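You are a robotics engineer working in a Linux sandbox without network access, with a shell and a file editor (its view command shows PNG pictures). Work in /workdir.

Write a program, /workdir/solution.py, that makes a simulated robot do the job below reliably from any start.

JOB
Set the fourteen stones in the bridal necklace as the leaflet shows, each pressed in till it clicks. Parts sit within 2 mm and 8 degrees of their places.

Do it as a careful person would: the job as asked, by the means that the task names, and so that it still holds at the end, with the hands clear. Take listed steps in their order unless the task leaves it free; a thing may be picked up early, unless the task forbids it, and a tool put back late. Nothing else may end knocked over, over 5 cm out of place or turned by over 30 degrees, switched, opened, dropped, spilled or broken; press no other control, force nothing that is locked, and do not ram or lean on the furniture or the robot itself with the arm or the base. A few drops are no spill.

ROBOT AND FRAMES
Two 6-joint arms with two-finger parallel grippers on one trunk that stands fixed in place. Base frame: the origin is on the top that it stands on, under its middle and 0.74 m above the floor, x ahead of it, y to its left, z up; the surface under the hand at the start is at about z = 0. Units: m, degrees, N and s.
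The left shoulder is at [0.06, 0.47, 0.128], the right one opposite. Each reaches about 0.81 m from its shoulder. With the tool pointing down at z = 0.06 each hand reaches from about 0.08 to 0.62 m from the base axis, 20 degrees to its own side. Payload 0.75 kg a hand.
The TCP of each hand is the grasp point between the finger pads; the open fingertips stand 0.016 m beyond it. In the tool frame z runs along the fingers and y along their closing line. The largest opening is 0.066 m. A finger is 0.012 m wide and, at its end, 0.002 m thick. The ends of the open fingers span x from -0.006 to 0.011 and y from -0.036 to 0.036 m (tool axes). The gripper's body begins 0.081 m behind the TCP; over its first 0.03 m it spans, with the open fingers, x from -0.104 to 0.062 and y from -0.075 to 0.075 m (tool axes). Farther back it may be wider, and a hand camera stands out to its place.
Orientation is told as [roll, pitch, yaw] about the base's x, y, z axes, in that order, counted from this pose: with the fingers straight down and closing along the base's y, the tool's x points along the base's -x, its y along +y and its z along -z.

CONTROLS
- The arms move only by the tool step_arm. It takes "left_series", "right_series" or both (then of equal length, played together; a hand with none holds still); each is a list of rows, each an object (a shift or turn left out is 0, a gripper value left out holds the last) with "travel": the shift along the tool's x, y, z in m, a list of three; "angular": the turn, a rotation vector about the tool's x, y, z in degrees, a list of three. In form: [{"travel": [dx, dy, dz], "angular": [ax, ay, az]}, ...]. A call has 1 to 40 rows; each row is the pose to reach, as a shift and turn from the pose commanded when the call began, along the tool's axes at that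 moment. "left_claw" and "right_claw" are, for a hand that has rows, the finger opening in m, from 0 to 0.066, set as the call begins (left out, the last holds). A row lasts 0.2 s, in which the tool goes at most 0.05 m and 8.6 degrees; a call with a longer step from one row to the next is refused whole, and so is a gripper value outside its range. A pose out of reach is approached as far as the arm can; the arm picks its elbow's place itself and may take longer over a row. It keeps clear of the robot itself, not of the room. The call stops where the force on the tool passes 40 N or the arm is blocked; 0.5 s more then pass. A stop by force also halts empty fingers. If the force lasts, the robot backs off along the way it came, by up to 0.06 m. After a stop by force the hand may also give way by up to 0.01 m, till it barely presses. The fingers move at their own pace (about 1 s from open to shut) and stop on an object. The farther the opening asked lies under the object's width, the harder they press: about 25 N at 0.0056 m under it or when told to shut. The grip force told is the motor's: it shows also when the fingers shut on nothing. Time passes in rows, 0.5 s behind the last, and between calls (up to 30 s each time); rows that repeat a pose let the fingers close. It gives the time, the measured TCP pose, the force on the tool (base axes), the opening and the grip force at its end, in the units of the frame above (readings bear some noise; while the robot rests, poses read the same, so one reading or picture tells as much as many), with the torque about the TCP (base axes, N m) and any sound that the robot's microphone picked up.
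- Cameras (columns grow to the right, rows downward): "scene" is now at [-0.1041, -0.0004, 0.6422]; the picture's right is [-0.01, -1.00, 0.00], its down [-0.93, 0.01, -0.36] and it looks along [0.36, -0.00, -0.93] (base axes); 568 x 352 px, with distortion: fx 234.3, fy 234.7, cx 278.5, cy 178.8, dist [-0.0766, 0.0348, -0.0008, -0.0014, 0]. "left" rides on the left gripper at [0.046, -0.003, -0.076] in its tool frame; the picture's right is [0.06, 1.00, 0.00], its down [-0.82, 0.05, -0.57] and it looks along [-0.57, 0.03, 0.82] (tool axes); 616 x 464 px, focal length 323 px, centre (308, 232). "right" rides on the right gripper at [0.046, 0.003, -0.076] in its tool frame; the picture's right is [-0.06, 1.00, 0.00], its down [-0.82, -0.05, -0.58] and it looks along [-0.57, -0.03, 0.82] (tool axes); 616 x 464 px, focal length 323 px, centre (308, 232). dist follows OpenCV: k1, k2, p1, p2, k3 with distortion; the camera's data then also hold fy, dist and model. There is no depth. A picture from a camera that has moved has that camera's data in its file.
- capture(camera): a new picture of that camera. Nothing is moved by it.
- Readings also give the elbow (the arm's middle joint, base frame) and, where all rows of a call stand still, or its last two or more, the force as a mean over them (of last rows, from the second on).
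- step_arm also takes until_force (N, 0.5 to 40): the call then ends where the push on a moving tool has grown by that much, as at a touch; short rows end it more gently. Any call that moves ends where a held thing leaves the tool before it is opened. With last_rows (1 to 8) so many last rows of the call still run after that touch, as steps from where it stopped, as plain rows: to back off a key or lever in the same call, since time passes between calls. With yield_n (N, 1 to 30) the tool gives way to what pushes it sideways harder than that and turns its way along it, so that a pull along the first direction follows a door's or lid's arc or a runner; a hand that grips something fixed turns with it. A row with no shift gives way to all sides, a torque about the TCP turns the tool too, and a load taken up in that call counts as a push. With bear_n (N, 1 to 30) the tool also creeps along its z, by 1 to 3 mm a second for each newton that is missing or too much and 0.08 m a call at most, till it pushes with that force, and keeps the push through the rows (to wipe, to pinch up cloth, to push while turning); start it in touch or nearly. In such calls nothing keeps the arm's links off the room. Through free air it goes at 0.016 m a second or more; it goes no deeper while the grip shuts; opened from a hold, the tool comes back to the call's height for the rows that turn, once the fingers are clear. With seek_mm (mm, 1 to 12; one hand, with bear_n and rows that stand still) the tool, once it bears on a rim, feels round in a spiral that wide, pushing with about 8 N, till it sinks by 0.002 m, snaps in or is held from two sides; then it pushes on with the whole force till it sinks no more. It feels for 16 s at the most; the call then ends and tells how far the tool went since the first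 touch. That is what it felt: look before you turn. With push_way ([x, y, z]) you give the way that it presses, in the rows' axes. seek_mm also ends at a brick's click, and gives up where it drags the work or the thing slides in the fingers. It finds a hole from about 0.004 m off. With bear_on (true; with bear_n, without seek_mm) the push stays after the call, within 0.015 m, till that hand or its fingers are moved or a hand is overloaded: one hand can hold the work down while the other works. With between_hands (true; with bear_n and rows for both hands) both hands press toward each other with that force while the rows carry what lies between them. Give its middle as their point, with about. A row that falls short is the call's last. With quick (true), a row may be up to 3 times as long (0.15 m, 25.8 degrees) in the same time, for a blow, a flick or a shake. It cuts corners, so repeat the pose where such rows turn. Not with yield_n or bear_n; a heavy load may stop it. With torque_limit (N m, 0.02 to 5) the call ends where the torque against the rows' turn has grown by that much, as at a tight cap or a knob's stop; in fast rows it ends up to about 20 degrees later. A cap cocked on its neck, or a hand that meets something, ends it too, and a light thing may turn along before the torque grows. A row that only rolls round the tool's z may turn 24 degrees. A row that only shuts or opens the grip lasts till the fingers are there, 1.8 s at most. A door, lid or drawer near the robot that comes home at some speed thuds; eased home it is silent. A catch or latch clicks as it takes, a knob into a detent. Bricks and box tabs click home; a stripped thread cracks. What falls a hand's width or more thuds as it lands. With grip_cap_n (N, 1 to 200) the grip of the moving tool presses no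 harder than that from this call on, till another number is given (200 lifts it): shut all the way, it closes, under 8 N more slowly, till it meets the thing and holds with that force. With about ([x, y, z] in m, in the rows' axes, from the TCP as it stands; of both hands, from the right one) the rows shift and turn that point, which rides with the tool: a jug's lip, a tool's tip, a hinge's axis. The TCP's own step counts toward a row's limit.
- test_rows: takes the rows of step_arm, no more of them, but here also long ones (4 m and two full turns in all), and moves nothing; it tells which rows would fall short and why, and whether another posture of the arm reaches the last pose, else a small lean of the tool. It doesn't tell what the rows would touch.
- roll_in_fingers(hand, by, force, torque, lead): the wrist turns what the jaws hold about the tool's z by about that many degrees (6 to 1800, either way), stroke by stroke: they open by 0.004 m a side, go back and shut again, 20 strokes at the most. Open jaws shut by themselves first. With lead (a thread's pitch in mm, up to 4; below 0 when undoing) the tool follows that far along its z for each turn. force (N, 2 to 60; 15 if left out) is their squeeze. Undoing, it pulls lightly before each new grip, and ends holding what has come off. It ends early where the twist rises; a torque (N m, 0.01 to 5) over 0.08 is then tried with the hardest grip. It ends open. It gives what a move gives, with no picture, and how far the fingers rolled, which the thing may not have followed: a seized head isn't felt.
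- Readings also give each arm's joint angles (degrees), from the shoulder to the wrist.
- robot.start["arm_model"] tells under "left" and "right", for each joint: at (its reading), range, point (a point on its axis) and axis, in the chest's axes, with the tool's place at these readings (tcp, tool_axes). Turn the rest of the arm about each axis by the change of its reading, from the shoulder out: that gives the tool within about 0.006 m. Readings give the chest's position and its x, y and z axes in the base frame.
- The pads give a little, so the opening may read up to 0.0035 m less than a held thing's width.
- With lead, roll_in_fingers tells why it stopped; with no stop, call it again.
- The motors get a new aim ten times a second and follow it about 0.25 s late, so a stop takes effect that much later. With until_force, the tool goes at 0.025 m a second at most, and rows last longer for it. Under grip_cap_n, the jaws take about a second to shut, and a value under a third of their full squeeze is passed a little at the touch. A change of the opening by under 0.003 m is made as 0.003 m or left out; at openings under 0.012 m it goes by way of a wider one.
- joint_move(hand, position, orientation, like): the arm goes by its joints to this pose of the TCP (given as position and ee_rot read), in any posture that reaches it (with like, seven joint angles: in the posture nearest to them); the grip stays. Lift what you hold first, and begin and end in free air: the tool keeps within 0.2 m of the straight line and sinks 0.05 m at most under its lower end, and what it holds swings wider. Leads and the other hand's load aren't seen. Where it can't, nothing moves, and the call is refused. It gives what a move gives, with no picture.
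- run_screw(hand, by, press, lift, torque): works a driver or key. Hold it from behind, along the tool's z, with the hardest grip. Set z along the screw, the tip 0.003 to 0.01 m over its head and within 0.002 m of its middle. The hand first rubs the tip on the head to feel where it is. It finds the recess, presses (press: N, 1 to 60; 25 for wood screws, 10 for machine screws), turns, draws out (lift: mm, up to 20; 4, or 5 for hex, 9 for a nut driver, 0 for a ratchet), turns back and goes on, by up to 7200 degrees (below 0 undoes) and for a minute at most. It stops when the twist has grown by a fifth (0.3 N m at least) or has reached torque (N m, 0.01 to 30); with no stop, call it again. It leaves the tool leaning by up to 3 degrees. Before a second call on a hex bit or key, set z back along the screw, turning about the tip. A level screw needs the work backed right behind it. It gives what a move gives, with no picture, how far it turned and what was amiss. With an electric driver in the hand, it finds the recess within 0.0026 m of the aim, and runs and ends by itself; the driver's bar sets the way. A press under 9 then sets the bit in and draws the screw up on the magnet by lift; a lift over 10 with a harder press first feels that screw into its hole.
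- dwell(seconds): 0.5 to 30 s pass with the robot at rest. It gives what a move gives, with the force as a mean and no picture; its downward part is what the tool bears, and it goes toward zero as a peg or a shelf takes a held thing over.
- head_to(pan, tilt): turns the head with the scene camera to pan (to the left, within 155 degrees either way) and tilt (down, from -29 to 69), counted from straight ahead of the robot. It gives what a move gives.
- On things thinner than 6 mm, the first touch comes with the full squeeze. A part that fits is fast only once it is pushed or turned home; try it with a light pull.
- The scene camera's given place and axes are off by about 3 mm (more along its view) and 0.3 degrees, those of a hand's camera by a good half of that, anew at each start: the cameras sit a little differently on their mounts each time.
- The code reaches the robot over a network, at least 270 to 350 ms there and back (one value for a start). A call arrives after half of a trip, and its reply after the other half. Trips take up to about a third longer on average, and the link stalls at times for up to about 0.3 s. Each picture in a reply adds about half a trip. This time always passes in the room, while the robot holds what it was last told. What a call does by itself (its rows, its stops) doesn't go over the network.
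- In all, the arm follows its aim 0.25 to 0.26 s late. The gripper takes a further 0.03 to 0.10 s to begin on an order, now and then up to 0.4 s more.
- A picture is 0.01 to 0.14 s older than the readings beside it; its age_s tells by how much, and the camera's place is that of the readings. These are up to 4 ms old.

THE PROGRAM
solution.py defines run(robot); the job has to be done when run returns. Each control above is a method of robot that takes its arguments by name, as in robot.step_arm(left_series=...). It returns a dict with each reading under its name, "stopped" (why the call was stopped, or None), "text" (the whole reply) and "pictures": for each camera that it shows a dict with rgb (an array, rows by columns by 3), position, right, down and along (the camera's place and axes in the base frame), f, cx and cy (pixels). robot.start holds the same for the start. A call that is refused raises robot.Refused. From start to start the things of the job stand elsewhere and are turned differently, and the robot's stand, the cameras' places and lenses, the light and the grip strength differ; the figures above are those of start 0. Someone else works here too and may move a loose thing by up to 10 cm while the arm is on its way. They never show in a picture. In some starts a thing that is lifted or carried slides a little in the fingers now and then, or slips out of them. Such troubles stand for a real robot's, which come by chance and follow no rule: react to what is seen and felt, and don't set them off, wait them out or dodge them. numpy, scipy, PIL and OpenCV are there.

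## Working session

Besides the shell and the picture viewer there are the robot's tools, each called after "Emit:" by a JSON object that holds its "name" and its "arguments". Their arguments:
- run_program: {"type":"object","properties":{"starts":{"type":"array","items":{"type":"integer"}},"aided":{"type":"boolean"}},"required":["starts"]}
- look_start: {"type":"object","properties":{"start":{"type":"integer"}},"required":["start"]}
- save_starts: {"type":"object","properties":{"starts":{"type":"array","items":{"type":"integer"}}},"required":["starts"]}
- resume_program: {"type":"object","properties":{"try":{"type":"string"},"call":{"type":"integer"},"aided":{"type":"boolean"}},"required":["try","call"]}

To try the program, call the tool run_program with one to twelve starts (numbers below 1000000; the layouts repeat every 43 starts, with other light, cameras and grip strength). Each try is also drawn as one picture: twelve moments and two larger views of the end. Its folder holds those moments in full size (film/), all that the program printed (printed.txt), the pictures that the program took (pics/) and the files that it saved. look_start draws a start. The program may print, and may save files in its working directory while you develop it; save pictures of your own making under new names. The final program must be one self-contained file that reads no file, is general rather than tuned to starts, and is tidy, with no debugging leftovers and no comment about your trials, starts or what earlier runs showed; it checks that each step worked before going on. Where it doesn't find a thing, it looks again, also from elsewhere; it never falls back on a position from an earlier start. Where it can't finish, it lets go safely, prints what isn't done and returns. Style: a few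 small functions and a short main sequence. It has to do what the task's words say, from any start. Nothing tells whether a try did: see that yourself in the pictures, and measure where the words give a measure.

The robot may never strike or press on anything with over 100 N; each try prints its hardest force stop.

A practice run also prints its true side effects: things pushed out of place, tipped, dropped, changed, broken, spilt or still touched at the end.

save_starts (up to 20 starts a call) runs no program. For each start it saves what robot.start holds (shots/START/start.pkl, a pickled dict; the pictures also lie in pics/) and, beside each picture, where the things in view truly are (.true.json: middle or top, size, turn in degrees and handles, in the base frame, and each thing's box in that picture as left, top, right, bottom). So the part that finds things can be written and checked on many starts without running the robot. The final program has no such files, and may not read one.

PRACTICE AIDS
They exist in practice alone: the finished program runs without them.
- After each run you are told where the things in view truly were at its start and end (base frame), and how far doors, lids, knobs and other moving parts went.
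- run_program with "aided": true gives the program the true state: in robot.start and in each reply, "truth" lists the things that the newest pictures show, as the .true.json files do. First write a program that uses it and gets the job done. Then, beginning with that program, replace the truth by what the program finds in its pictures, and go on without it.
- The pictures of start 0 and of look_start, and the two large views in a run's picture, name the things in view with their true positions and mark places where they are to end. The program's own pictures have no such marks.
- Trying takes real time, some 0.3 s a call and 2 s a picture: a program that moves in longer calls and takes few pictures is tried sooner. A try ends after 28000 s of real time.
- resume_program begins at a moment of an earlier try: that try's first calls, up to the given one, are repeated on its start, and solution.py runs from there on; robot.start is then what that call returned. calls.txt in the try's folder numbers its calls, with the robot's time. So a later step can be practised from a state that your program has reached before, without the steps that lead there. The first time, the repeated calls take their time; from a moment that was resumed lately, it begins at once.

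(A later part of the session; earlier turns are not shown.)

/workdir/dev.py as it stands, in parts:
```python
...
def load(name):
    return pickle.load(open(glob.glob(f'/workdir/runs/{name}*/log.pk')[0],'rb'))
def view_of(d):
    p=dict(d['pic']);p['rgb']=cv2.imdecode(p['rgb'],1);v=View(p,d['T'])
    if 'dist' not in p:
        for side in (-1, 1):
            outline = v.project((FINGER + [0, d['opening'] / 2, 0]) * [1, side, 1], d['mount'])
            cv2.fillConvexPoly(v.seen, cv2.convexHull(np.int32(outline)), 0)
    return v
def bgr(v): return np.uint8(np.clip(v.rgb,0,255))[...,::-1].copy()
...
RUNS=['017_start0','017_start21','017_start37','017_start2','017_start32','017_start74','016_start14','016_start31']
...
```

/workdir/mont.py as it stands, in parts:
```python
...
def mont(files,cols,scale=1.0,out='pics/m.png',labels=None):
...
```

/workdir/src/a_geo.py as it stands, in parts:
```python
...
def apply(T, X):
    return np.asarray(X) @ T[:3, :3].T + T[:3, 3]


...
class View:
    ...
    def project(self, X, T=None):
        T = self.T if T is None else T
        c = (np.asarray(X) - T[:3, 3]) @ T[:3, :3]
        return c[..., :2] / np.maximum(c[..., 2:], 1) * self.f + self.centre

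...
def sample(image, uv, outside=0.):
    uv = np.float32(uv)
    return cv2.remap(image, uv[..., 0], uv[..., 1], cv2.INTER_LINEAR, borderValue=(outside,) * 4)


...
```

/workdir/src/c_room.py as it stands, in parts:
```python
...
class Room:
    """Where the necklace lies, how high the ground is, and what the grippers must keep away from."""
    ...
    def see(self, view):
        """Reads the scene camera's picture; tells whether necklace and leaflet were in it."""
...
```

```bash
cd /workdir && cat src/e_stone.py src/dbg.py src/x_collect.py dev.py t10.py t6.py
```

```text
# ---------------------------------------------------------------- seeing stones

TABLE, DARK, GOLD, RED, BLUE, GREEN, PINK, WHITE = range(8)
# A score for each colour, from log(red / green), log(blue / green), log(brightness) and 1, relative to the table's.
COLOUR_SCORES = np.float32([[-32.3, -5.3, -.1, 8.6], [1.7, 14.2, -7, 1.8], [15.9, -24.8, 3.2, -3.6], [29.1, -6.7, 3, -7.4],
                            [-8.5, 29.1, -7.3, -4.7], [-38.3, -18.2, -2.5, -.1], [18.9, 16.6, 2.8, .4], [13.5, -5.1, 7.8, 5]])
HALF_HEIGHT = 6.25


class Kind:
    """A sort of stone: points on its gold collet and on its crown, from its middle, x along its length."""

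    def __init__(self, name, colour, edge, symmetry):
        ring = lambda scale, z: np.c_[edge * scale, np.full(len(edge), z)]
        self.name, self.colour, self.turns = name, colour, np.arange(0, 360, symmetry)
        self.collet = np.r_[ring(.93, -HALF_HEIGHT), ring(1, -5.5), ring(1, 2.5)]
        self.crown = np.r_[ring(.92, 2.5), ring(.69 if symmetry == 90 else .81, 4.6), ring(.5, HALF_HEIGHT)]
        self.body = np.r_[self.collet, self.crown]


CIRCLE = polar(1, np.arange(0, 360, 15))
BLUE_SQUARE = Kind('blue square', BLUE, 7 * CIRCLE / abs(CIRCLE).max(1)[:, None], 90)
GREEN_SQUARE = Kind('green square', GREEN, 7 * CIRCLE / abs(CIRCLE).max(1)[:, None], 90)
PINK_ROUND = Kind('pink round', PINK, 7 * CIRCLE, 15)
PEARL = Kind('pearl', WHITE, 7 * CIRCLE, 15)
PEAR = Kind('green pear', GREEN, CIRCLE * [15, 10] * (1 - .33 * CIRCLE[:, :1] * [0, 1]), 360)
OVAL = Kind('red oval', RED, CIRCLE * [10.5, 7], 180)
KINDS = [BLUE_SQUARE, GREEN_SQUARE, PINK_ROUND, PEARL, PEAR, OVAL]
UPRIGHT = Rotation.from_euler('ZYZ', box([0], [0], range(0, 360, 15)), degrees=True).as_matrix()
TILTED = Rotation.from_euler('ZYZ', np.r_[box(range(0, 360, 30), [90, 130], [0, 90, 180, 270]),
                                          box(range(0, 360, 90), [25], range(0, 360, 30)),
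                                          box([0], [180], range(0, 360, 30))], degrees=True).as_matrix()


def colour_chances(rgb):
    red, green, blue = np.moveaxis(np.log(np.float32(rgb) + .08), -1, 0)
    return softmax(np.stack([red - green, blue - green, (red + green + blue) / 3, 0 * red + 1], -1) @ COLOUR_SCORES.T, -1)


def tilt_of(T):
    return np.degrees(np.arccos(np.clip(T[2, 2], -1, 1)))


class Patch:
    """The part of a view round one stone, in which poses of that stone are scored."""

    def __init__(self, view, middle, on_gold):
        self.view, self.eye, self.on_gold = view, view.T[:3, 3], on_gold
        self.scale = view.f / ((middle - self.eye) @ view.T[:3, 2])
        half = int(32 * self.scale) + 2
        self.corner = np.round(view.project(middle)) - half
        uv = self.corner + np.mgrid[:2 * half, :2 * half].T
        self.chances = colour_chances(sample(view.rgb, uv) / view.white) * sample(view.seen, uv)[..., None]

    def at(self, X):
        """The colour chances where these points appear; all zero where they are hidden."""
        uv = (self.view.project(X) - self.corner)[None]
        return np.concatenate([sample(self.chances[..., k:k + 4].copy(), uv)[0] for k in (0, 4)], 1)

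    def scorer(self, kind):
        """A function that gives for each pose the area (mm2) that agrees with it, less the area that doesn't."""
        table, dark, gold = np.moveaxis(self.chances[..., :3], 2, 0)
        collet = 0 * gold if self.on_gold else gold - table - .4 * dark
        crown = self.chances[..., kind.colour] - table - dark - gold * (1 if self.on_gold else .3)
        running = running_sums(np.dstack([collet, crown - collet]))

        def score(shifts, turns):
            low, high = (self.view.project(placed(X, shifts, turns)) - self.corner for X in (kind.collet, kind.crown))
            whole = hull_sums(running, np.concatenate([low, high], 1))
            from_above = ((self.eye - shifts) * turns[:, :, 2]).sum(1) > 0
            part = hull_sums(running, np.where(from_above[:, None, None], high, low))[:, 1]
            return (whole[:, 0] + np.where(from_above, part, whole[:, 1] - part)) / self.scale ** 2
        return score

    def resting(self, kind, through, turns, level):
        """Middles on the rays through these points, for stones so turned whose foot is at level."""
        rays = through - self.eye
        return self.eye + rays * ((level - (turns[:, 2] @ kind.body.T).min(1) - self.eye[2]) / rays[..., 2])[:, None]

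    def refine(self, kind, T, level, may_tilt, rounds=12):
        """The best pose near T with the foot at level, and its score."""
        scorer = self.scorer(kind)

        def poses(x):
            turns = rot(x[:, 2:]) @ T[:3, :3]
            return self.resting(kind, T[:3, 3] + x[:, :3] * [1, 1, 0], turns, level), turns

        x, score = search(lambda x: scorer(*poses(x)), np.zeros(5), [1.5, 1.5, 10 * may_tilt, 10 * may_tilt, 9], rounds, 56)
        return pose(*(part[0] for part in poses(x[None]))), score

    def outline(self, kind, T, margin=0):
        """The stone's pixels, grown by margin (mm)."""
        mask = np.zeros(self.chances.shape[:2], np.uint8)
        corners = self.view.project(apply(T, kind.collet.tolist() + kind.crown.tolist())) - self.corner
        cv2.fillConvexPoly(mask, cv2.convexHull(np.int32(corners + .5)), 1)
        return cv2.distanceTransform(1 - mask, cv2.DIST_L2, 3) <= margin * self.scale


class Stone:
    """A loose stone as one view shows it: the sort and pose that fit the blob at spot best."""

    def __init__(self, view, spot, room, rounds=12):
        level, on_gold = room.level(spot)
        self.patch = patch = Patch(view, spot, on_gold)
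        table, dark = patch.at(spot * [1, 1, 0] + np.c_[15 * CIRCLE, [level] * 24])[:, :2].sum(0) + .01
        self.level = level or 6. * (dark > table)
        fits = []
        for kind, turns in itertools.product(KINDS, (UPRIGHT, TILTED)):
            if kind.colour == WHITE or patch.chances[..., kind.colour].max() > .5 or turns is TILTED:
                shifts = patch.resting(kind, spot, turns, self.level)
                scores = patch.scorer(kind)(shifts, turns)
                fits += [(scores[k], kind, pose(shifts[k], turns[k])) for k in np.argsort(-scores)[:1 + (turns is TILTED)]]
        fits.sort(key=lambda fit: -fit[0])
        seeds = [fit for fit in fits if tilt_of(fit[2]) < 1][:2] + [fit for fit in fits if tilt_of(fit[2]) > 1][:3]
        fits = [(*patch.refine(kind, T, self.level, tilt_of(T) > 1, rounds), kind) for _, kind, T in seeds]
        self.T, score, self.kind = max(fits, key=lambda fit: fit[1] * (1.06 if tilt_of(fit[0]) < 1 else 1))
        inside = patch.outline(self.kind, self.T)
        around = patch.chances[patch.outline(self.kind, self.T, 3.5) & ~patch.outline(self.kind, self.T, 1.2)].mean(0)
        self.crown_seen = patch.chances[inside][:, self.kind.colour].sum() / patch.scale ** 2
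        self.quality = score * patch.scale ** 2 / inside.sum() - around[GOLD + on_gold:].sum()
        self.on_even_ground = not on_gold and around[:2].max() > .85 * around.sum()

    @property
    def place(self):
        return self.T[:3, 3]


def find_spots(view, room):
    """Where this view shows a blob of a stone's colour and size, wholly in sight."""
    uv = np.mgrid[:view.rgb.shape[1], :view.rgb.shape[0]].T
    X = view.on_level(uv, 9)
    area = (((X - view.T[:3, 3]) @ view.T[:3, 2]) / view.f) ** 2
    colours = colour_chances(view.rgb / view.white).argmax(2) * (room.may_hold_stones(view, X) & (view.seen > 0))
    colours[(colours == GOLD) & (room.level(view.on_level(uv, 13), 6)[0] > 0)] = DARK
    clear = cv2.erode(view.seen, np.ones((5, 5)), borderValue=0)
    spots = []
    for colour in (RED, BLUE, GREEN, PINK, WHITE, GOLD):
        count, labels, stats, _ = cv2.connectedComponentsWithStats(
            cv2.morphologyEx(np.uint8(colours == colour), cv2.MORPH_OPEN, np.ones((3, 3))))
        for k in np.flatnonzero((np.bincount(labels.ravel(), area.ravel()) > 40) & (np.bincount(labels.ravel(), area.ravel()) < 800)):
            blob = labels == k
            spot = X[blob].mean(0)
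            if k and clear[blob].all() and all(norm(spot - other) > 14 for other in spots):
                spots.append(X[blob | (colours == GOLD) & (norm(X - spot, axis=2) < 13)].mean(0))
    return spots


import pickle, time #DEBUG
np.set_printoptions(precision=2, suppress=True, linewidth=200) #DEBUG
LOG = [] #DEBUG
class Spy: #DEBUG
    def __init__(s, robot): s.robot, s.start, s.Refused, s.last, s.cap, s.n = robot, robot.start, robot.Refused, robot.start, None, 0 #DEBUG
    def __getattr__(s, name): #DEBUG
        def call(**kw): #DEBUG
            r = getattr(s.robot, name)(**kw); s.n += 1 #DEBUG
            if name == 'capture': s.cap = r #DEBUG
            elif name != 'test_rows': s.last = r #DEBUG
            if r.get('stopped') or r.get('heard'): print('   call', s.n, r.get('stopped'), r.get('heard')) #DEBUG
            return r #DEBUG
        return call #DEBUG
def log(tag, arm, view=None, **kw): #DEBUG
    d = dict(tag=tag, side=arm.side, q=arm.q.copy(), command=arm.command.copy(), lag=arm.lag.copy(), offset=arm.offset.copy(), mount=arm.mount.copy(), tool=arm.tool(), opening=arm.opening, force=arm.force, n=arm.robot.n, text=arm.robot.last['text'], **kw) #DEBUG
    if view is not None: #DEBUG
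        p = dict(next(iter(arm.robot.cap['pictures'].values()))); p['rgb'] = cv2.imencode('.png', np.asarray(p['rgb']))[1] #DEBUG
        d.update(pic=p, T=view.T.copy(), truth=arm.robot.cap.get('truth')) #DEBUG
    LOG.append(d) #DEBUG
def dump(robot): pickle.dump((LOG, {k: v for k, v in robot.start.items()}), open('log.pk', 'wb')) #DEBUG

SURVEY=[(150,200,230,0,0),(330,200,230,0,0),(300,400,230,0,0),(260,130,230,180,0),(280,330,230,180,0)]
def run(robot):
    robot=Spy(robot)
    try: main(robot)
    finally: dump(robot)
def main(robot):
    room=Room(); arms=[Arm(robot,s,room) for s in('left','right')]; room.bases=[a.base for a in arms]
    for a in arms: a.park()
    robot.head_to(pan=0,tilt=58)
    c=robot.capture(camera='scene'); log('scene',arms[0],View(c['pictures']['scene']))
    things={(t['name'],tuple(t['centre'])):t for t in c['truth']+robot.start['truth']}
    print(room.see(View(c['pictures']['scene'])),room.necklace[:2,3],room.leaflet[:2,3]);N=room.necklace
    rng=np.random.default_rng(int(N[0,3]))
    for a in arms:
        calibrate(a,N)
        for x,y,z,yaw,lean in SURVEY:
            ok=a.travel(tool_pose([x,y*a.sign,z],yaw*a.sign,lean),66)
            if not ok: print('survey fail',x,y)
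            log('survey',a,a.look())
        for t in things.values():
            p=np.array(t['centre'])*1000
            if 'stone' not in t['name'] or p[1]*a.sign<0: continue
            best=None
            for lean in (0,20,-20,30,-30):
                for yaw in rng.permutation(np.arange(0,360,15)):
                    G=tool_pose(p+[0,0,10],yaw,lean)@pose(-TIP)
                    if min(room.clearance(raised(G,d)) for d in(0,30,70))>8 and a.joints_for(G) is not None and a.joints_for(raised(G,70)) is not None: best=G;break
                if best is not None: break
            if best is None: print('no way',p);continue
            a.travel(raised(best,60),40); log('over',a,a.look(),goal=raised(best,60),stone=t)
            a.land(best);e1=a.tool()[:3,3]-best[:3,3];log('land',a,goal=best)
            a.land(best);e2=a.tool()[:3,3]-best[:3,3];log('pre',a,a.look(),goal=best,stone=t)
            a.travel(raised(best,60))
        a.park()
import pickle,numpy as np,cv2,time,glob,sys,os
for f in ('a_geo','b_arm','c_room','d_neck','e_stone'):
    if os.path.exists(f'/workdir/src/{f}.py'): exec(compile(open(f'/workdir/src/{f}.py').read(),f,'exec'))
from mont import mont
np.set_printoptions(precision=2,suppress=True,linewidth=200)
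def load(name):
    return pickle.load(open(glob.glob(f'/workdir/runs/{name}*/log.pk')[0],'rb'))
def view_of(d):
    p=dict(d['pic']);p['rgb']=cv2.imdecode(p['rgb'],1);v=View(p,d['T'])
    if 'dist' not in p:
        for side in (-1, 1):
            outline = v.project((FINGER + [0, d['opening'] / 2, 0]) * [1, side, 1], d['mount'])
            cv2.fillConvexPoly(v.seen, cv2.convexHull(np.int32(outline)), 0)
    return v
def bgr(v): return np.uint8(np.clip(v.rgb,0,255))[...,::-1].copy()
def dots(im,uv,c=(0,0,255)):
    for u in np.reshape(uv,(-1,2)): cv2.circle(im,(int(round(u[0])),int(round(u[1]))),1,c,-1)
RUNS=['017_start0','017_start21','017_start37','017_start2','017_start32','017_start74','016_start14','016_start31']
def crop(v,X,half=22,size=140,im=None):
    u=v.project(X);r=half*v.f/((X-v.T[:3,3])@v.T[:3,2]);s=size/2/r
    M=np.array([[s,0,size/2-s*u[0]],[0,s,size/2-s*u[1]]])
    return cv2.warpAffine(bgr(v) if im is None else im,M,(size,size),flags=cv2.INTER_CUBIC),M
from t6 import *
import dev
tags=sys.argv[1].split(',');ims=[];lab=[];res=[]
def draw2(v,s,half=22,size=110):
    im,M=crop(v,s.place,half,size)
    for X,c in zip((s.kind.collet,s.kind.crown),((255,255,0),(255,255,255))):
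        cv2.polylines(im,[cv2.convexHull(np.int32((v.project(apply(s.T,X))@M[:,:2].T+M[:,2])*16))],True,c,1,cv2.LINE_AA,4)
    return im
def room_of(L):
    R=Room();R.see(view_of(L[0]));return R
if __name__=='__main__':
  for name in RUNS[:7]:
    L,S=load(name);W=whites(L);R=room_of(L);found=set();t0=time.process_time()
    for d in L:
        if d['tag'] not in tags: continue
        v=view_of(d);v.white=W[d['side']]
        th=[t for t in d['truth']+S['truth'] if 'stone' in t['name']];P=np.array([t['centre'] for t in th])*1000
        spots=find_spots(v,R)
        if d['tag']!='survey': spots=sorted(spots,key=lambda p:norm(p-np.array(d['stone']['centre'])*1000))[:1]
        for p in spots:
            s=Stone(v,p,R,12 if d['tag']!='survey' else 5);k=norm(P-s.place,axis=1).argmin();t=th[k];e=s.place-P[k];true=norm(e)<15
            ok=true and NAME[t['name']]==s.kind.name and abs(tilt_of(s.T)-t['tilt'])<10
            if true and s.quality>.3: found.add(tuple(t['centre']))
            per=360/len(s.kind.turns);dy=(np.degrees(np.arctan2(s.T[1,0],s.T[0,0]))-t['yaw']-90+per/2)%per-per/2
            res.append((true,ok,s.quality,*e,dy*(per>20),t['tilt'],s.on_even_ground))
            if not ok and s.quality>.15 or true and s.quality<.5 or t['tilt']>3 and d['tag']=='over' or d['tag']=='over' and not s.on_even_ground:
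                ims.append(draw2(v,s));lab.append(f"{s.kind.name[:1]}{s.kind.name.split()[-1][:3]} {tilt_of(s.T):.0f}/{t['tilt'] if true else 'X'} {s.quality:.1f}{'E' if s.on_even_ground else ''}")
    print(name,len(found),round(time.process_time()-t0,1))
  r=np.array(res,float);g=r[(r[:,1]>0)&(r[:,7]<3)]
  print(len(r),'true',r[:,0].sum(),'ok',r[:,1].sum(),'q true',np.percentile(r[r[:,0]>0,2],[0,2,10,50]),'q false',np.sort(r[r[:,0]==0,2])[-12:]);print('err mean',g[:,3:7].mean(0),'sd',g[:,3:7].std(0),'max',abs(g[:,3:7]).max(0))
  mont(ims[:91],13,1,labels=lab)
from dev import *
import dev
def crude(n):
    r,g,b=np.moveaxis(n+.03,-1,0)
    c=np.zeros(r.shape,int);c[g<.42]=DARK
    c[(r>1.12*g)&(r<1.4*g)&(b>.8*g)&(g>.5)]=WHITE
    c[(b<.6*g)&(r>1.1*g)&(r>.25)]=GOLD
    c[(r>2.2*g)&(b>.6*g)&(b<.4*r)]=RED;c[(b>1.6*g)&(b>1.6*r)]=BLUE;c[(g>1.4*r)]=GREEN;c[(r>1.5*g)&(b>.9*g)&(b>.4*r)&(r>.4)]=PINK
    return np.eye(8,dtype=np.float32)[c]
if not hasattr(dev,'colour_chances'): dev.colour_chances=crude
NAME={'blue square stone':'blue square','green square stone':'green square','pink round stone':'pink round','white pearl stone':'pearl','green pear stone':'green pear','red oval stone':'red oval'}
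def whites(L):
    return {s:np.median([table_colour(view_of(d)) for d in L if d['tag']=='survey' and d['side']==s],0) for s in set(d['side'] for d in L if d['tag']=='survey')}
def hulls(v,kind,p,R):
    a,b=stone_model(KINDS[kind][1]);return [v.project(X@R.T+p) for X in(a,b)]
def draw(v,kind,p,R,half=20,size=140):
    im,M=crop(v,p,half,size)
    for u,c in zip(hulls(v,kind,p,R),((255,255,0),(255,255,255))):
        cv2.polylines(im,[cv2.convexHull(np.int32((u@M[:,:2].T+M[:,2])*16))],True,c,1,cv2.LINE_AA,4)
    return im
if __name__=='__main__':
    out=[];ims=[]
    for name in RUNS:
        L,S=load(name);W=whites(L)
        print(name,[table_colour(view_of(d)).round() for d in L if d['tag']=='survey'][:5])
        for i,d in enumerate(L):
            if d['tag'] not in('over','pre'): continue
            t=d['stone'];v=view_of(d);v.white=W[d['side']];p=np.array(t['centre'])*1000;kind=NAME[t['name']]
            u=v.project(p)
            if not(30<u[0]<590 and 30<u[1]<400): continue
            P=Patch(v,p);f=P.scorer(kind);best=None
            seeds=[(0,0,t['yaw']+s) for s in(90,-90)] if t['tilt']<3 else [(h,t['tilt'],s) for h in range(0,360,45) for s in (0,90,180,270)[:{'round':1,'square':1,'oval':2,'pear':4}[KINDS[kind][1]]]]
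            for sd in seeds:
                g=lambda x:f(x[:,:3],stone_turns(x[:,3:]))-((x[:,2]-p[2])/1)**2
                x,s=search(g,np.r_[p,sd],[2,2,1,15*(t['tilt']>3),2*(t['tilt']>3),8 if t['tilt']<3 else 25],10 if t['tilt']>3 else 14,60)
                if best is None or s>best[1]: best=(x,s)
            x,s=best;R=stone_turns(x[3:]);out.append(dict(run=name,i=i,kind=kind,p=x[:3],R=R,s=s,t=t,tag=d['tag'],white=v.white))
            if d['tag']=='pre': ims.append(draw(v,kind,x[:3],R,18,110))
    pickle.dump(out,open('fits.pk','wb'));mont(ims,13,1)
```

```bash
cd /workdir && time python t10.py survey; cat mont.py tab.py; ls runs/011_start3 runs/011_start3/pics | head -40; ls start0/pics
```

```text
017_start0 13 5.8
017_start21 14 6.1
017_start37 14 6.6
017_start2 14 7.9
017_start32 14 5.8
017_start74 14 7.9
016_start14 14 8.1
345 true 230.0 ok 182.0 q true [-0.29  0.02  0.39  0.56] q false [0.09 0.09 0.1  0.12 0.14 0.14 0.15 0.17 0.19 0.43 0.49 0.72]
err mean [-0.74  0.18  0.19  0.93] sd [ 2.38  2.61  0.68 24.1 ] max [  6.11   7.17   5.75 178.56]
import cv2,sys,numpy as np
def mont(files,cols,scale=1.0,out='pics/m.png',labels=None):
    ims=[f if not isinstance(f,str) else cv2.imread(f) for f in files]
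    ims=[cv2.resize(i,None,fx=scale,fy=scale,interpolation=cv2.INTER_CUBIC if scale>1 else cv2.INTER_AREA) for i in ims]
    h=max(i.shape[0] for i in ims);w=max(i.shape[1] for i in ims)
    rows=(len(ims)+cols-1)//cols
    M=np.zeros((rows*h,cols*w,3),np.uint8)
    for k,i in enumerate(ims):
        i=i.copy()
        if labels: cv2.putText(i,str(labels[k]),(3,14),0,0.45,(0,0,0),3);cv2.putText(i,str(labels[k]),(3,14),0,0.45,(0,255,255),1)
        M[k//cols*h:k//cols*h+i.shape[0],k%cols*w:k%cols*w+i.shape[1]]=i
    cv2.imwrite(out,M)
if __name__=='__main__':
    mont(sys.argv[4:],int(sys.argv[1]),float(sys.argv[2]),sys.argv[3],[f.split('/')[-1][:-4] for f in sys.argv[4:]])
import json,sys,glob
for s in map(int,sys.argv[1:]):
    th={}
    for c in ['scene','left','right']:
        for t in json.load(open(f'shots/{s}/pics/000_{c}.true.json'))['things']:
            th[(t['name'],tuple(t['centre']))]=t
    print('START',s)
    for t in th.values():
        print('  ',t['name'].ljust(20),t['centre'],t['size'],t['yaw'],t['tilt'],t['foot_top_z'],{k:v for k,v in t.items() if k not in('name','centre','size','yaw','tilt','foot_top_z','box')} or '')
runs/011_start3:
calls.txt
film
film.png
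log.pk
pics
printed.txt
solution.py

runs/011_start3/pics:
000_left.json
000_left.png
000_right.json
000_right.png
000_scene.json
000_scene.png
004_right.json
004_right.png
006_right.json
006_right.png
009_right.json
009_right.png
011_right.json
011_right.png
015_right.json
015_right.png
017_right.json
017_right.png
024_right.json
024_right.png
027_right.json
027_right.png
032_right.json
032_right.png
037_right.json
037_right.png
041_right.json
041_right.png
044_right.json
044_right.png
000_left.json
000_left.png
000_right.json
000_right.png
000_scene.json
000_scene.png
real	0m51.789s
user	0m49.159s
sys	0m2.256s
```

View /workdir/start0/pics/000_scene.png

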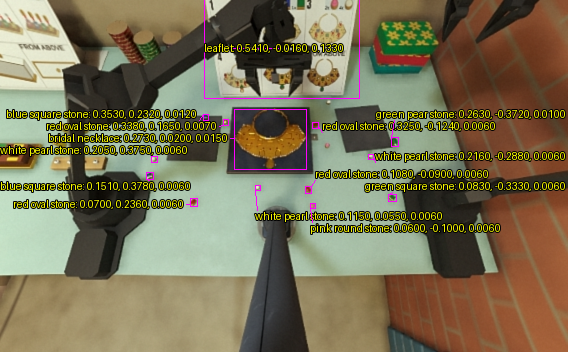

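View /workdir/pics/m.png

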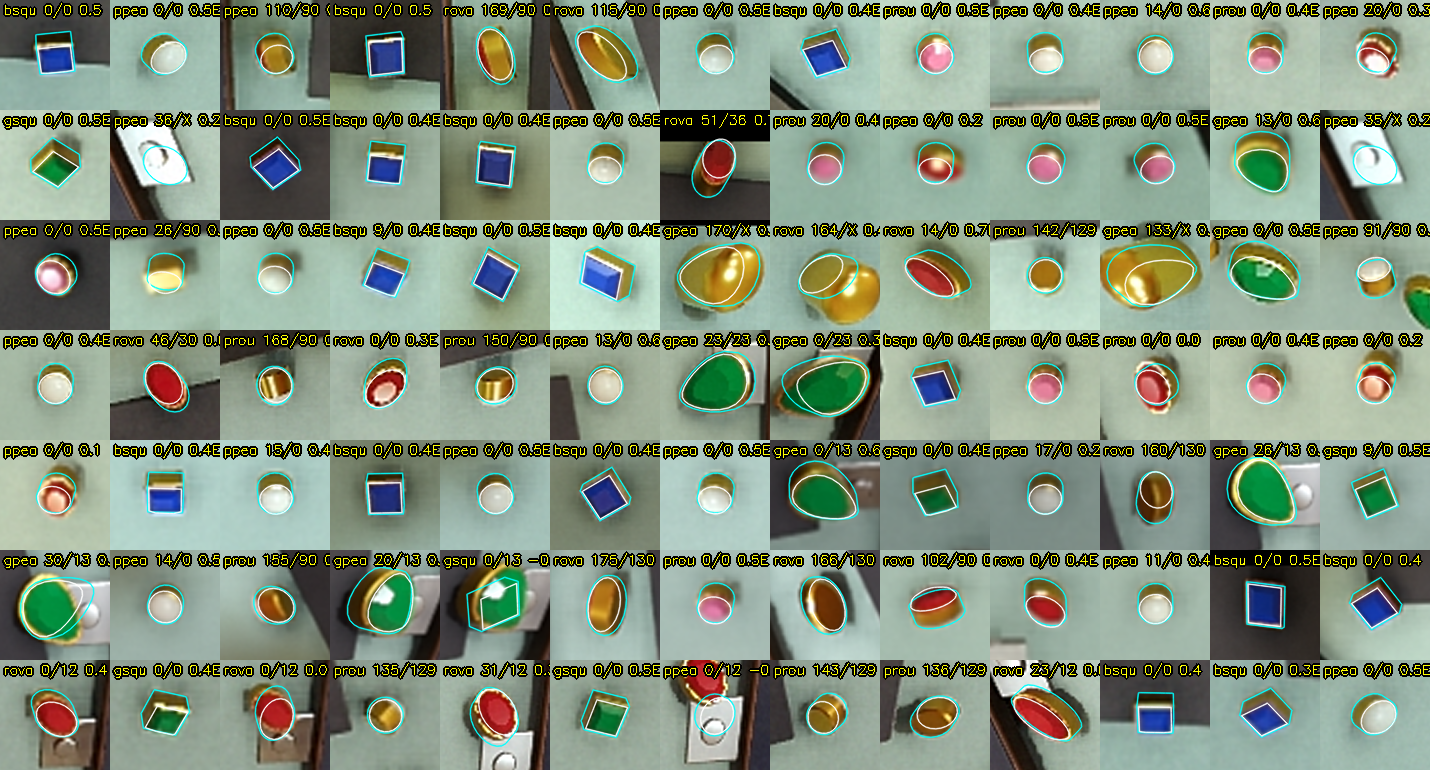

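```bash
cd /workdir && cat runs/011_start3/printed.txt | head -60; python mont.py 3 0.75 pics/m.png runs/011_start3/pics/0{15,17,24,27,32,37,41,44}_right.png; cat runs/011_start3/calls.txt | head -60
```

```text
cal 248 [-6.4   0.25  2.54  0.34 -1.21 -1.6 ]
    [-0.16  0.34 -0.06 -0.76  1.56 -0.96 -0.12  0.09 -0.15] 0.7805960887615306
cal 191 [-0.9   0.17  1.15  0.23  0.02 -0.05]
    [-0.35  0.17  0.24 -0.66  1.52 -1.2   0.07  1.04  0.44] 0.9994671474986916
cal 214 [-2.44  0.68  1.06 -0.02  0.01 -0.19]
    [-0.37  0.64 -0.49 -0.7   1.74 -1.24  1.37 -0.58  0.22] 1.7551201037859283
cal 146 [-0.78  0.7   0.07  0.23  0.16 -0.07]
    [-0.31  0.72 -0.57 -0.75  1.76 -1.21  1.33 -0.96 -0.15] 1.9430666379888888
cal 204 [-0.18  0.11  0.18  0.09  0.06  0.04]
    [-0.31  0.69 -0.52 -0.74  1.72 -1.22  1.28 -0.99 -0.09] 2.0279875392884894
== green square [173. -82.   6.  11.   0.] (1.5, 0)
  pick 30 [-0.75  1.24  0.88] [0.6 0.9 1.9]
  pick 15 [-0.96  0.81 -0.24] [-0.6 -0.4  0.1]
  pick 7 [-0.86 -0.08 -1.11] [0.4 0.5 0.4]
  pick 2.5 [-0.62  0.83  0.61] [-0.5  0.9  1.9]
  pick 0 [-0.59  0.46  0.75] [0.6 0.6 0.9]
open 13.2 [176.04 -81.99  20.26]
rel [ -3.17  -0.9  -14.22] [298. -28.  51.   0.   0.]
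  put 14 [ 0.47 -0.25 -0.59] [-0.1  0.2  1.3]
  put 8 [-0.74  0.02 -0.09] [1.  0.5 1.9]
  put 4 [-0.66  1.59  0.18] [0.6 1.  1.1]
  put 2 [ 1.12 -0.25 -0.49] [-1.7 -4.6  0. ]
 at [ 0.4  1.  27.   0.   1. ]
the right tool went since the first touch: [-0.0002, -0.0036, -0.0007] [ 0.14 -1.68  8.74] [-1.07 -2.11 -3.91]
 at [ 1.4 -2.  21.   1.   2. ]
 [0.86 1.49 0.94] [-0.39 -1.38 -3.35]
 end [ 1.4 -1.  22.   1.   0. ]
== pearl [ 161. -135.    6. -105.    0.] (0, 2)
  pick 30 [2.22 2.89 1.34] [-0.8  0.3  1.6]
  pick 15 [0.96 0.14 0.14] [-0.8  0.6  1.4]
  pick 7 [ 0.6  -1.4  -0.31] [-0.3  1.1  1. ]
  pick 2.5 [ 0.86 -0.46  0.68] [-0.5 -0.5  0.9]
  pick 0 [ 0.96 -0.2   0.1 ] [0.2 0.3 2.3]
open 12.4 [ 162.53 -134.75   20.89]
rel [ -3.02  -0.24 -13.55] [ 307.  -60.   52. -105.    1.]
  put 14 [-1.66  0.66 -1.2 ] [0.6 0.6 1.4]
  put 8 [-0.99  1.9   0.21] [1.1 1.  1.1]
  put 4 [-0.3   1.98 -1.8 ] [-2.2 -3.1  0.2]
  put 2 [-1.89 -0.51 -0.63] [-0.5 -0.4  1.4]
 at [   2.01    2.     26.   -105.      1.  ]
the right tool went since the first touch: [-0.0023, -0.0043, -0.0037] | heard: snap | stopped in row 3 (right hand): it sank and bears again, or is held from two sides; the commanded pose is now the measured one [ 0.13 -0.14  9.67] [ 0.54 -2.35 -3.61]
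 at [   1.01   -1.     20.   -105.      0.  ]
 [0.88 1.33 1.11] [ 0.73 -1.28 -3.27]
 end [   1.01   -1.     20.   -105.      0.  ]
== pearl [ 255. -289.   12.  175.    0.] (-3, 0)
  pick 30 [2.31 1.71 3.18] [-0.2  0.7  0.6]
  pick 15 [-0.89 -1.64 -0.92] [0.1 0.1 2.2]
  pick 7 [ 0.83 -0.53  0.22] [0.1 0.1 1.9]
  pick 2.5 [-0.85  0.95  1.24] [-0.1  0.   1.2]
  pick 0 [-0.97  0.1  -1.07] [1.3 0.2 1.2]
open 12.4 [ 258.68 -288.48   28.45]
rel [ -5.16   0.29 -15.77] [305.   5.  45. 175.   0.]
  put 14 [ 0.85 -0.56 -0.86] [ 3.   6.4 -1.3]
  put 8 [-0.86  1.24 -3.7 ] [1.1 0.2 1.6]
  put 4 [-0.35  0.43 -1.93] [0.9 1.1 0.8]
  put 2 [ 0.49 -0.21  0.58] [-1.5 -3.4  0.3]
 at [ -2.99  -0.    25.   175.     0.  ]
the right tool went since the first touch: [0.004, -0.0017, -0.0051] | heard: snap | stopped in row 3 (right hand): it sank and bears again, or is held from two sides; the commanded pose is now the measured one [-0.26 -0.67  9.29] [ 3.87 -0.55 -4.57]
 at [  1.01  -1.    20.   168.     0.  ]
 [0.38 0.93 0.39] [ 3.87 -0.55 -4.57]
1 3.7 s step_arm
2 8.4 s step_arm
3 8.8 s capture
4 11.3 s step_arm
5 11.7 s capture
6 15.9 s step_arm
7 16.2 s capture
8 20.7 s step_arm
9 21.2 s capture
10 30.1 s step_arm
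11 30.4 s capture
12 33.3 s step_arm
13 33.7 s capture
14 35.4 s step_arm
15 36.6 s step_arm
16 37.8 s step_arm
17 38.9 s step_arm
18 39.9 s step_arm
19 40.3 s capture
20 43.0 s step_arm
21 43.4 s capture
22 45.2 s step_arm
23 47.4 s step_arm
24 48.6 s step_arm
25 49.0 s capture
26 50.2 s step_arm
27 51.3 s step_arm
28 52.4 s step_arm
29 53.5 s step_arm
30 53.8 s capture
31 72.1 s step_arm
32 72.5 s capture
33 75.3 s step_arm
34 76.8 s step_arm
35 77.2 s capture
36 79.9 s step_arm
37 80.3 s capture
38 82.0 s step_arm
39 83.2 s step_arm
40 84.2 s step_arm
41 85.4 s step_arm
42 86.5 s step_arm
43 86.8 s capture
44 89.5 s step_arm
45 89.9 s capture
46 91.7 s step_arm
47 94.0 s step_arm
48 95.3 s step_arm
49 95.7 s capture
50 97.0 s step_arm
51 98.0 s step_arm
52 99.2 s step_arm
53 100.3 s step_arm
54 100.7 s capture
55 107.8 s step_arm
56 108.1 s capture
57 110.3 s step_arm
58 111.7 s step_arm
59 112.1 s capture
60 115.2 s step_arm
```

View /workdir/pics/m.png

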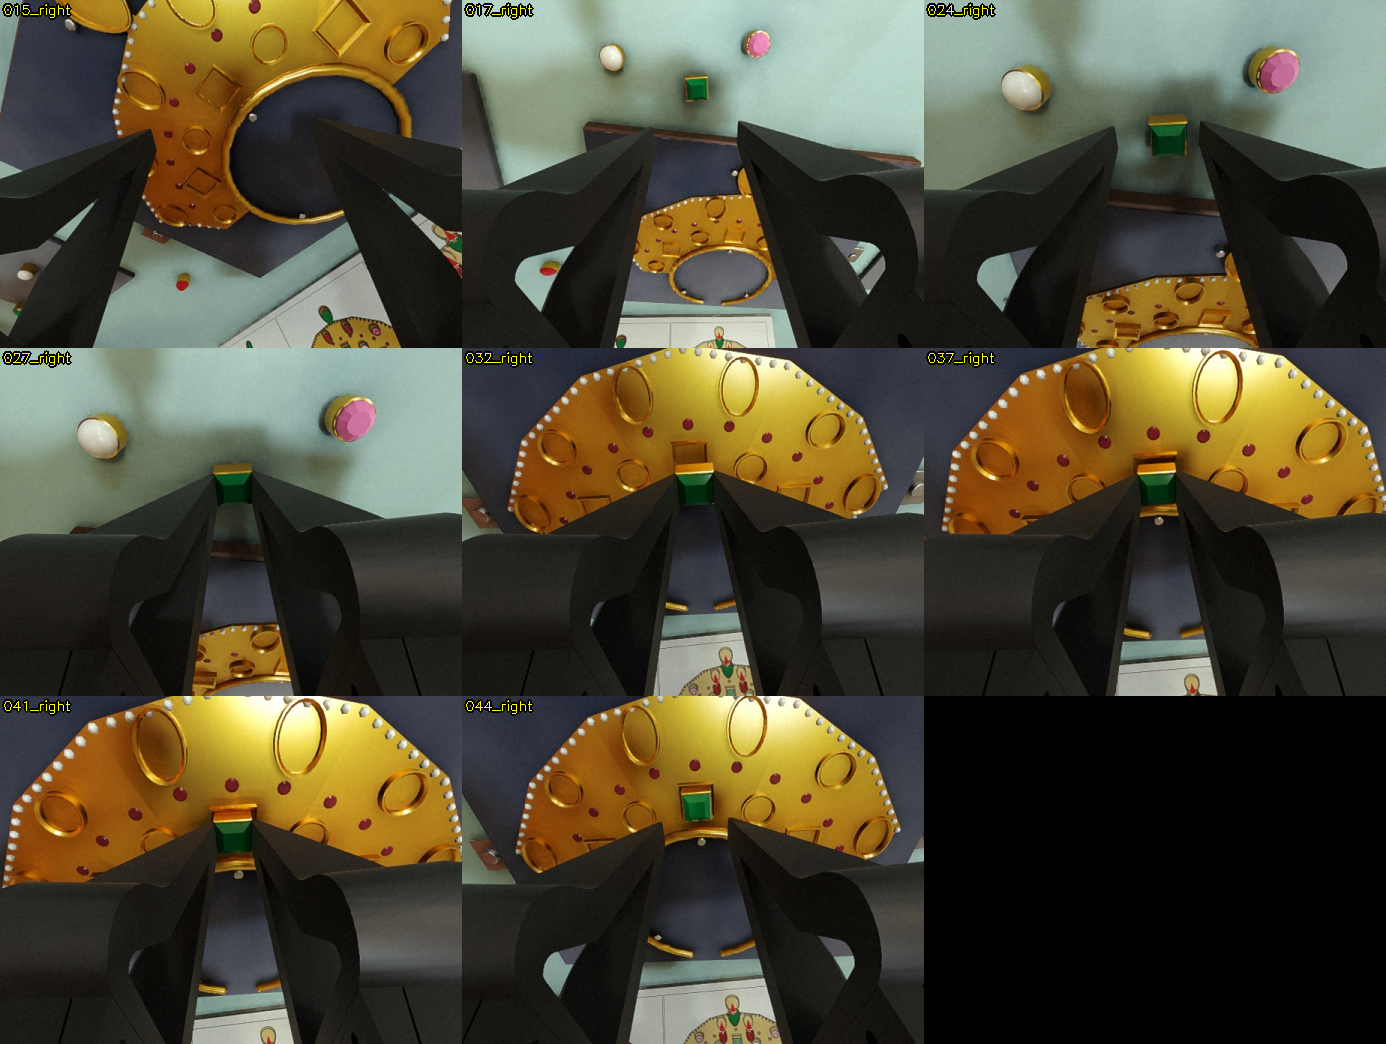

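```bash
cd /workdir && python - <<'E'
from dev import *
import json
S=pickle.load(open('shots/0/start.pkl','rb'))
print(S['arm_model']['left']['range'],S['arm_model']['right']['range'])
names={}
P=[]
for s in range(43):
    th={}
    for c in ['scene','left','right']:
        for t in json.load(open(f'shots/{s}/pics/000_{c}.true.json'))['things']:
            th[(t['name'],tuple(t['centre']))]=t
    for t in th.values():
        names[t['name']]=names.get(t['name'],0)+1
        if 'stone' in t['name']: P.append([*t['centre'],t['tilt']])
print(names)
P=np.array(P)*[1000,1000,1000,1]
im=np.full((700,1200,3),255,np.uint8)
for x,y,z,t in P: cv2.circle(im,(int(600-y),int(620-x)),3,(0,0,255) if t>45 else (0,160,0) if t>3 else (0,0,0),-1)
for y in (470,-470): cv2.circle(im,(600-y,560),105,(255,0,0));cv2.circle(im,(600-y,560),560,(255,200,0))
cv2.circle(im,(600,620),50,(255,0,0))
cv2.imwrite('pics/a.png',im)
ims=[]
for r in RUNS[:6]:
    L,_=load(r);ims.append(bgr(view_of(L[0])))
mont(ims,2,1.25)
E
```

```text
[[-175.0, 175.0], [-104.0, 70.0], [0.0, 0.0], [2.0, 178.0], [-175.0, 175.0], [-105.0, 126.0], [-175.0, 175.0]] [[-175.0, 175.0], [-104.0, 70.0], [0.0, 0.0], [2.0, 178.0], [-175.0, 175.0], [-105.0, 126.0], [-175.0, 175.0]]
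{'green square stone': 43, 'blue square stone': 86, 'white pearl stone': 156, 'pink round stone': 82, 'red oval stone': 172, 'green pear stone': 43, 'bridal necklace': 41, 'leaflet': 15, 'bead mat': 44, 'eid gift carton': 2, 'gold attar cap': 3}
```

View /workdir/pics/a.png

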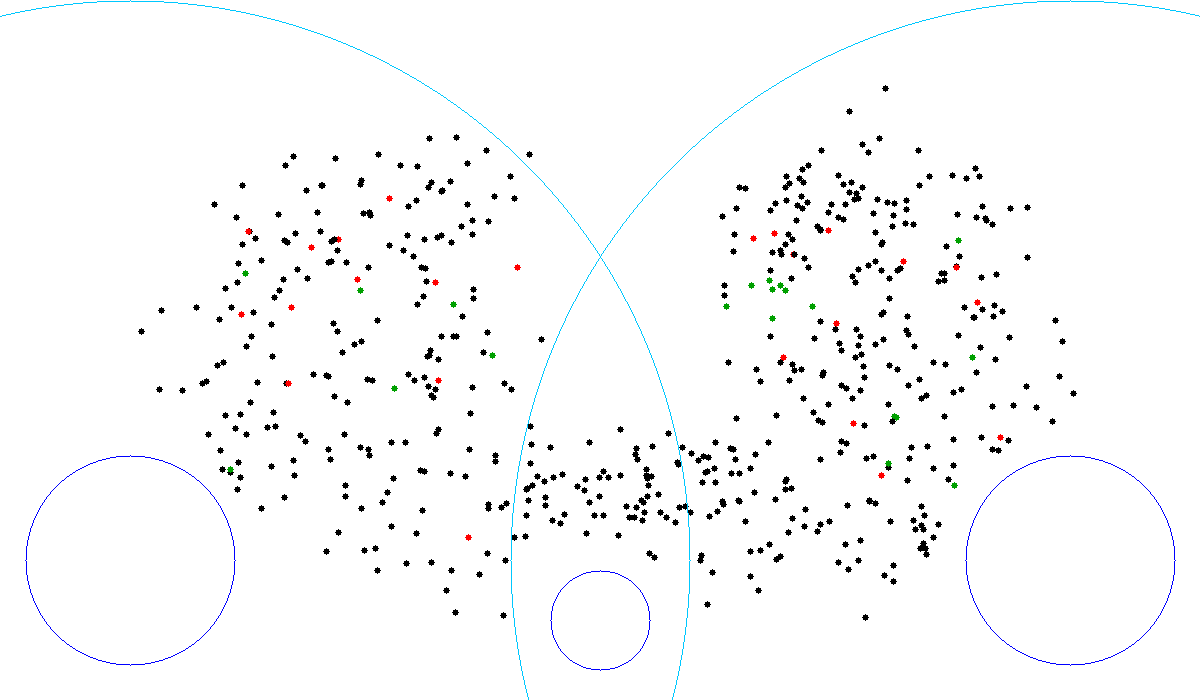

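View /workdir/pics/m.png

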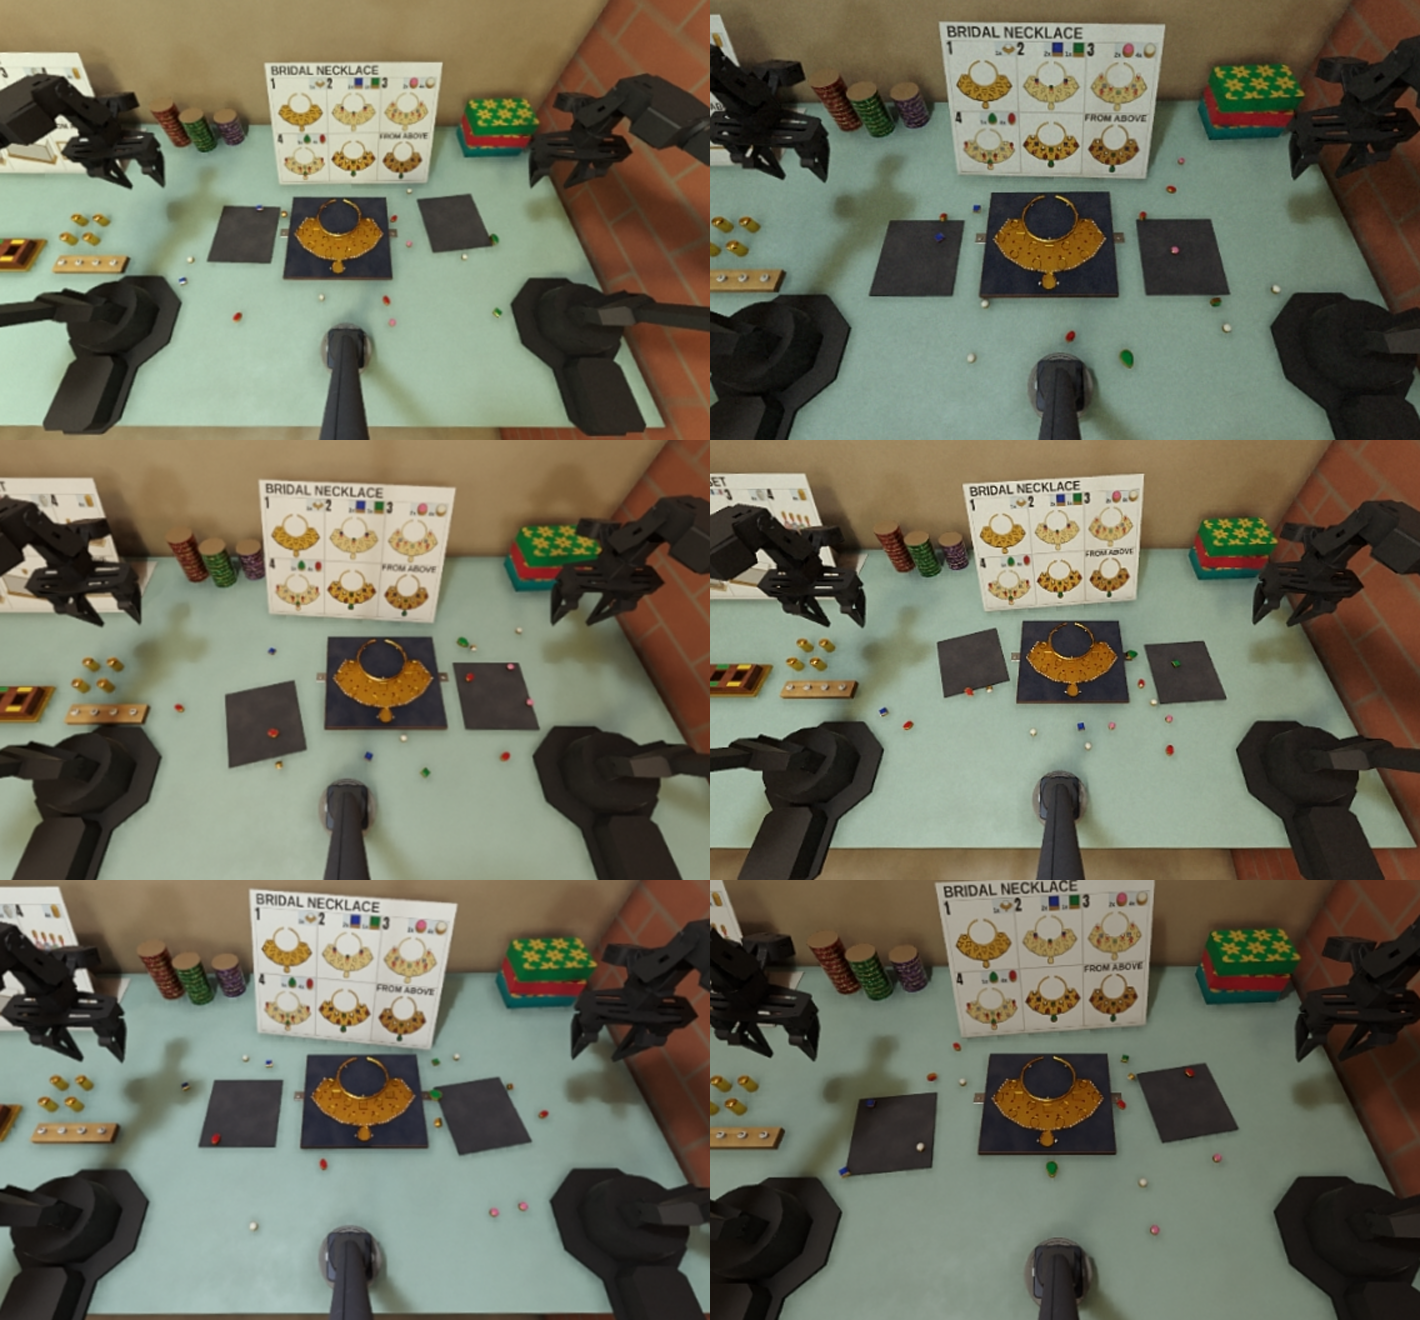

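```bash
cd /workdir && python - <<'E'
from dev import *
import json
P=[]
for s in range(43):
    th={}
    for c in ['scene','left','right']:
        for t in json.load(open(f'shots/{s}/pics/000_{c}.true.json'))['things']:
            th[(t['name'],tuple(t['centre']))]=t
    n=[t for t in th.values() if 'necklace' in t['name']]
    if not n: continue
    c=np.array(n[0]['centre'])*1000+[50,0,-15]
    for t in th.values():
        if 'stone' in t['name']: P.append([*(np.array(t['centre'])*1000-c),t['tilt']])
        elif 'attar' in t['name'] or 'eid' in t['name']: print(s,t['name'],np.array(t['centre'])*1000-c,t['size'])
P=np.array(P);print(np.sort(P[:,0])[[0,1,2,-3,-2,-1]],np.sort(P[:,1])[[0,1,2,-3,-2,-1]])
for r in RUNS[:6]:
    L,_=load(r);v=view_of(L[0]);R=Room();R.see(v)
    g=np.stack(np.meshgrid(np.arange(-700,700,2.),np.arange(-420,330,2.)),-1)[::-1,::-1]
    X=apply(R.necklace,np.dstack([g[...,1],g[...,0],0*g[...,0]]))
    im=sample(np.float32(bgr(v)),v.project(X)).astype(np.uint8)
    for y in range(-600,601,100): cv2.line(im,(350-y//2,0),(350-y//2,400),(0,0,255) if abs(y)==500 else (90,90,90))
    for x in range(-400,301,100): cv2.line(im,(0,165-x//2),(700,165-x//2),(0,0,255) if x==200 else (90,90,90))
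    P=[im] if r==RUNS[0] else P+[im]
mont(P,2,1)
E
```

```text
25 eid gift carton [ 291. -460.  100.] [0.17, 0.11, 0.04]
25 eid gift carton [ 289. -460.   60.] [0.17, 0.11, 0.04]
[-343. -328. -327.  159.  159.  159.] [-429. -422. -418.  422.  434.  439.]
```

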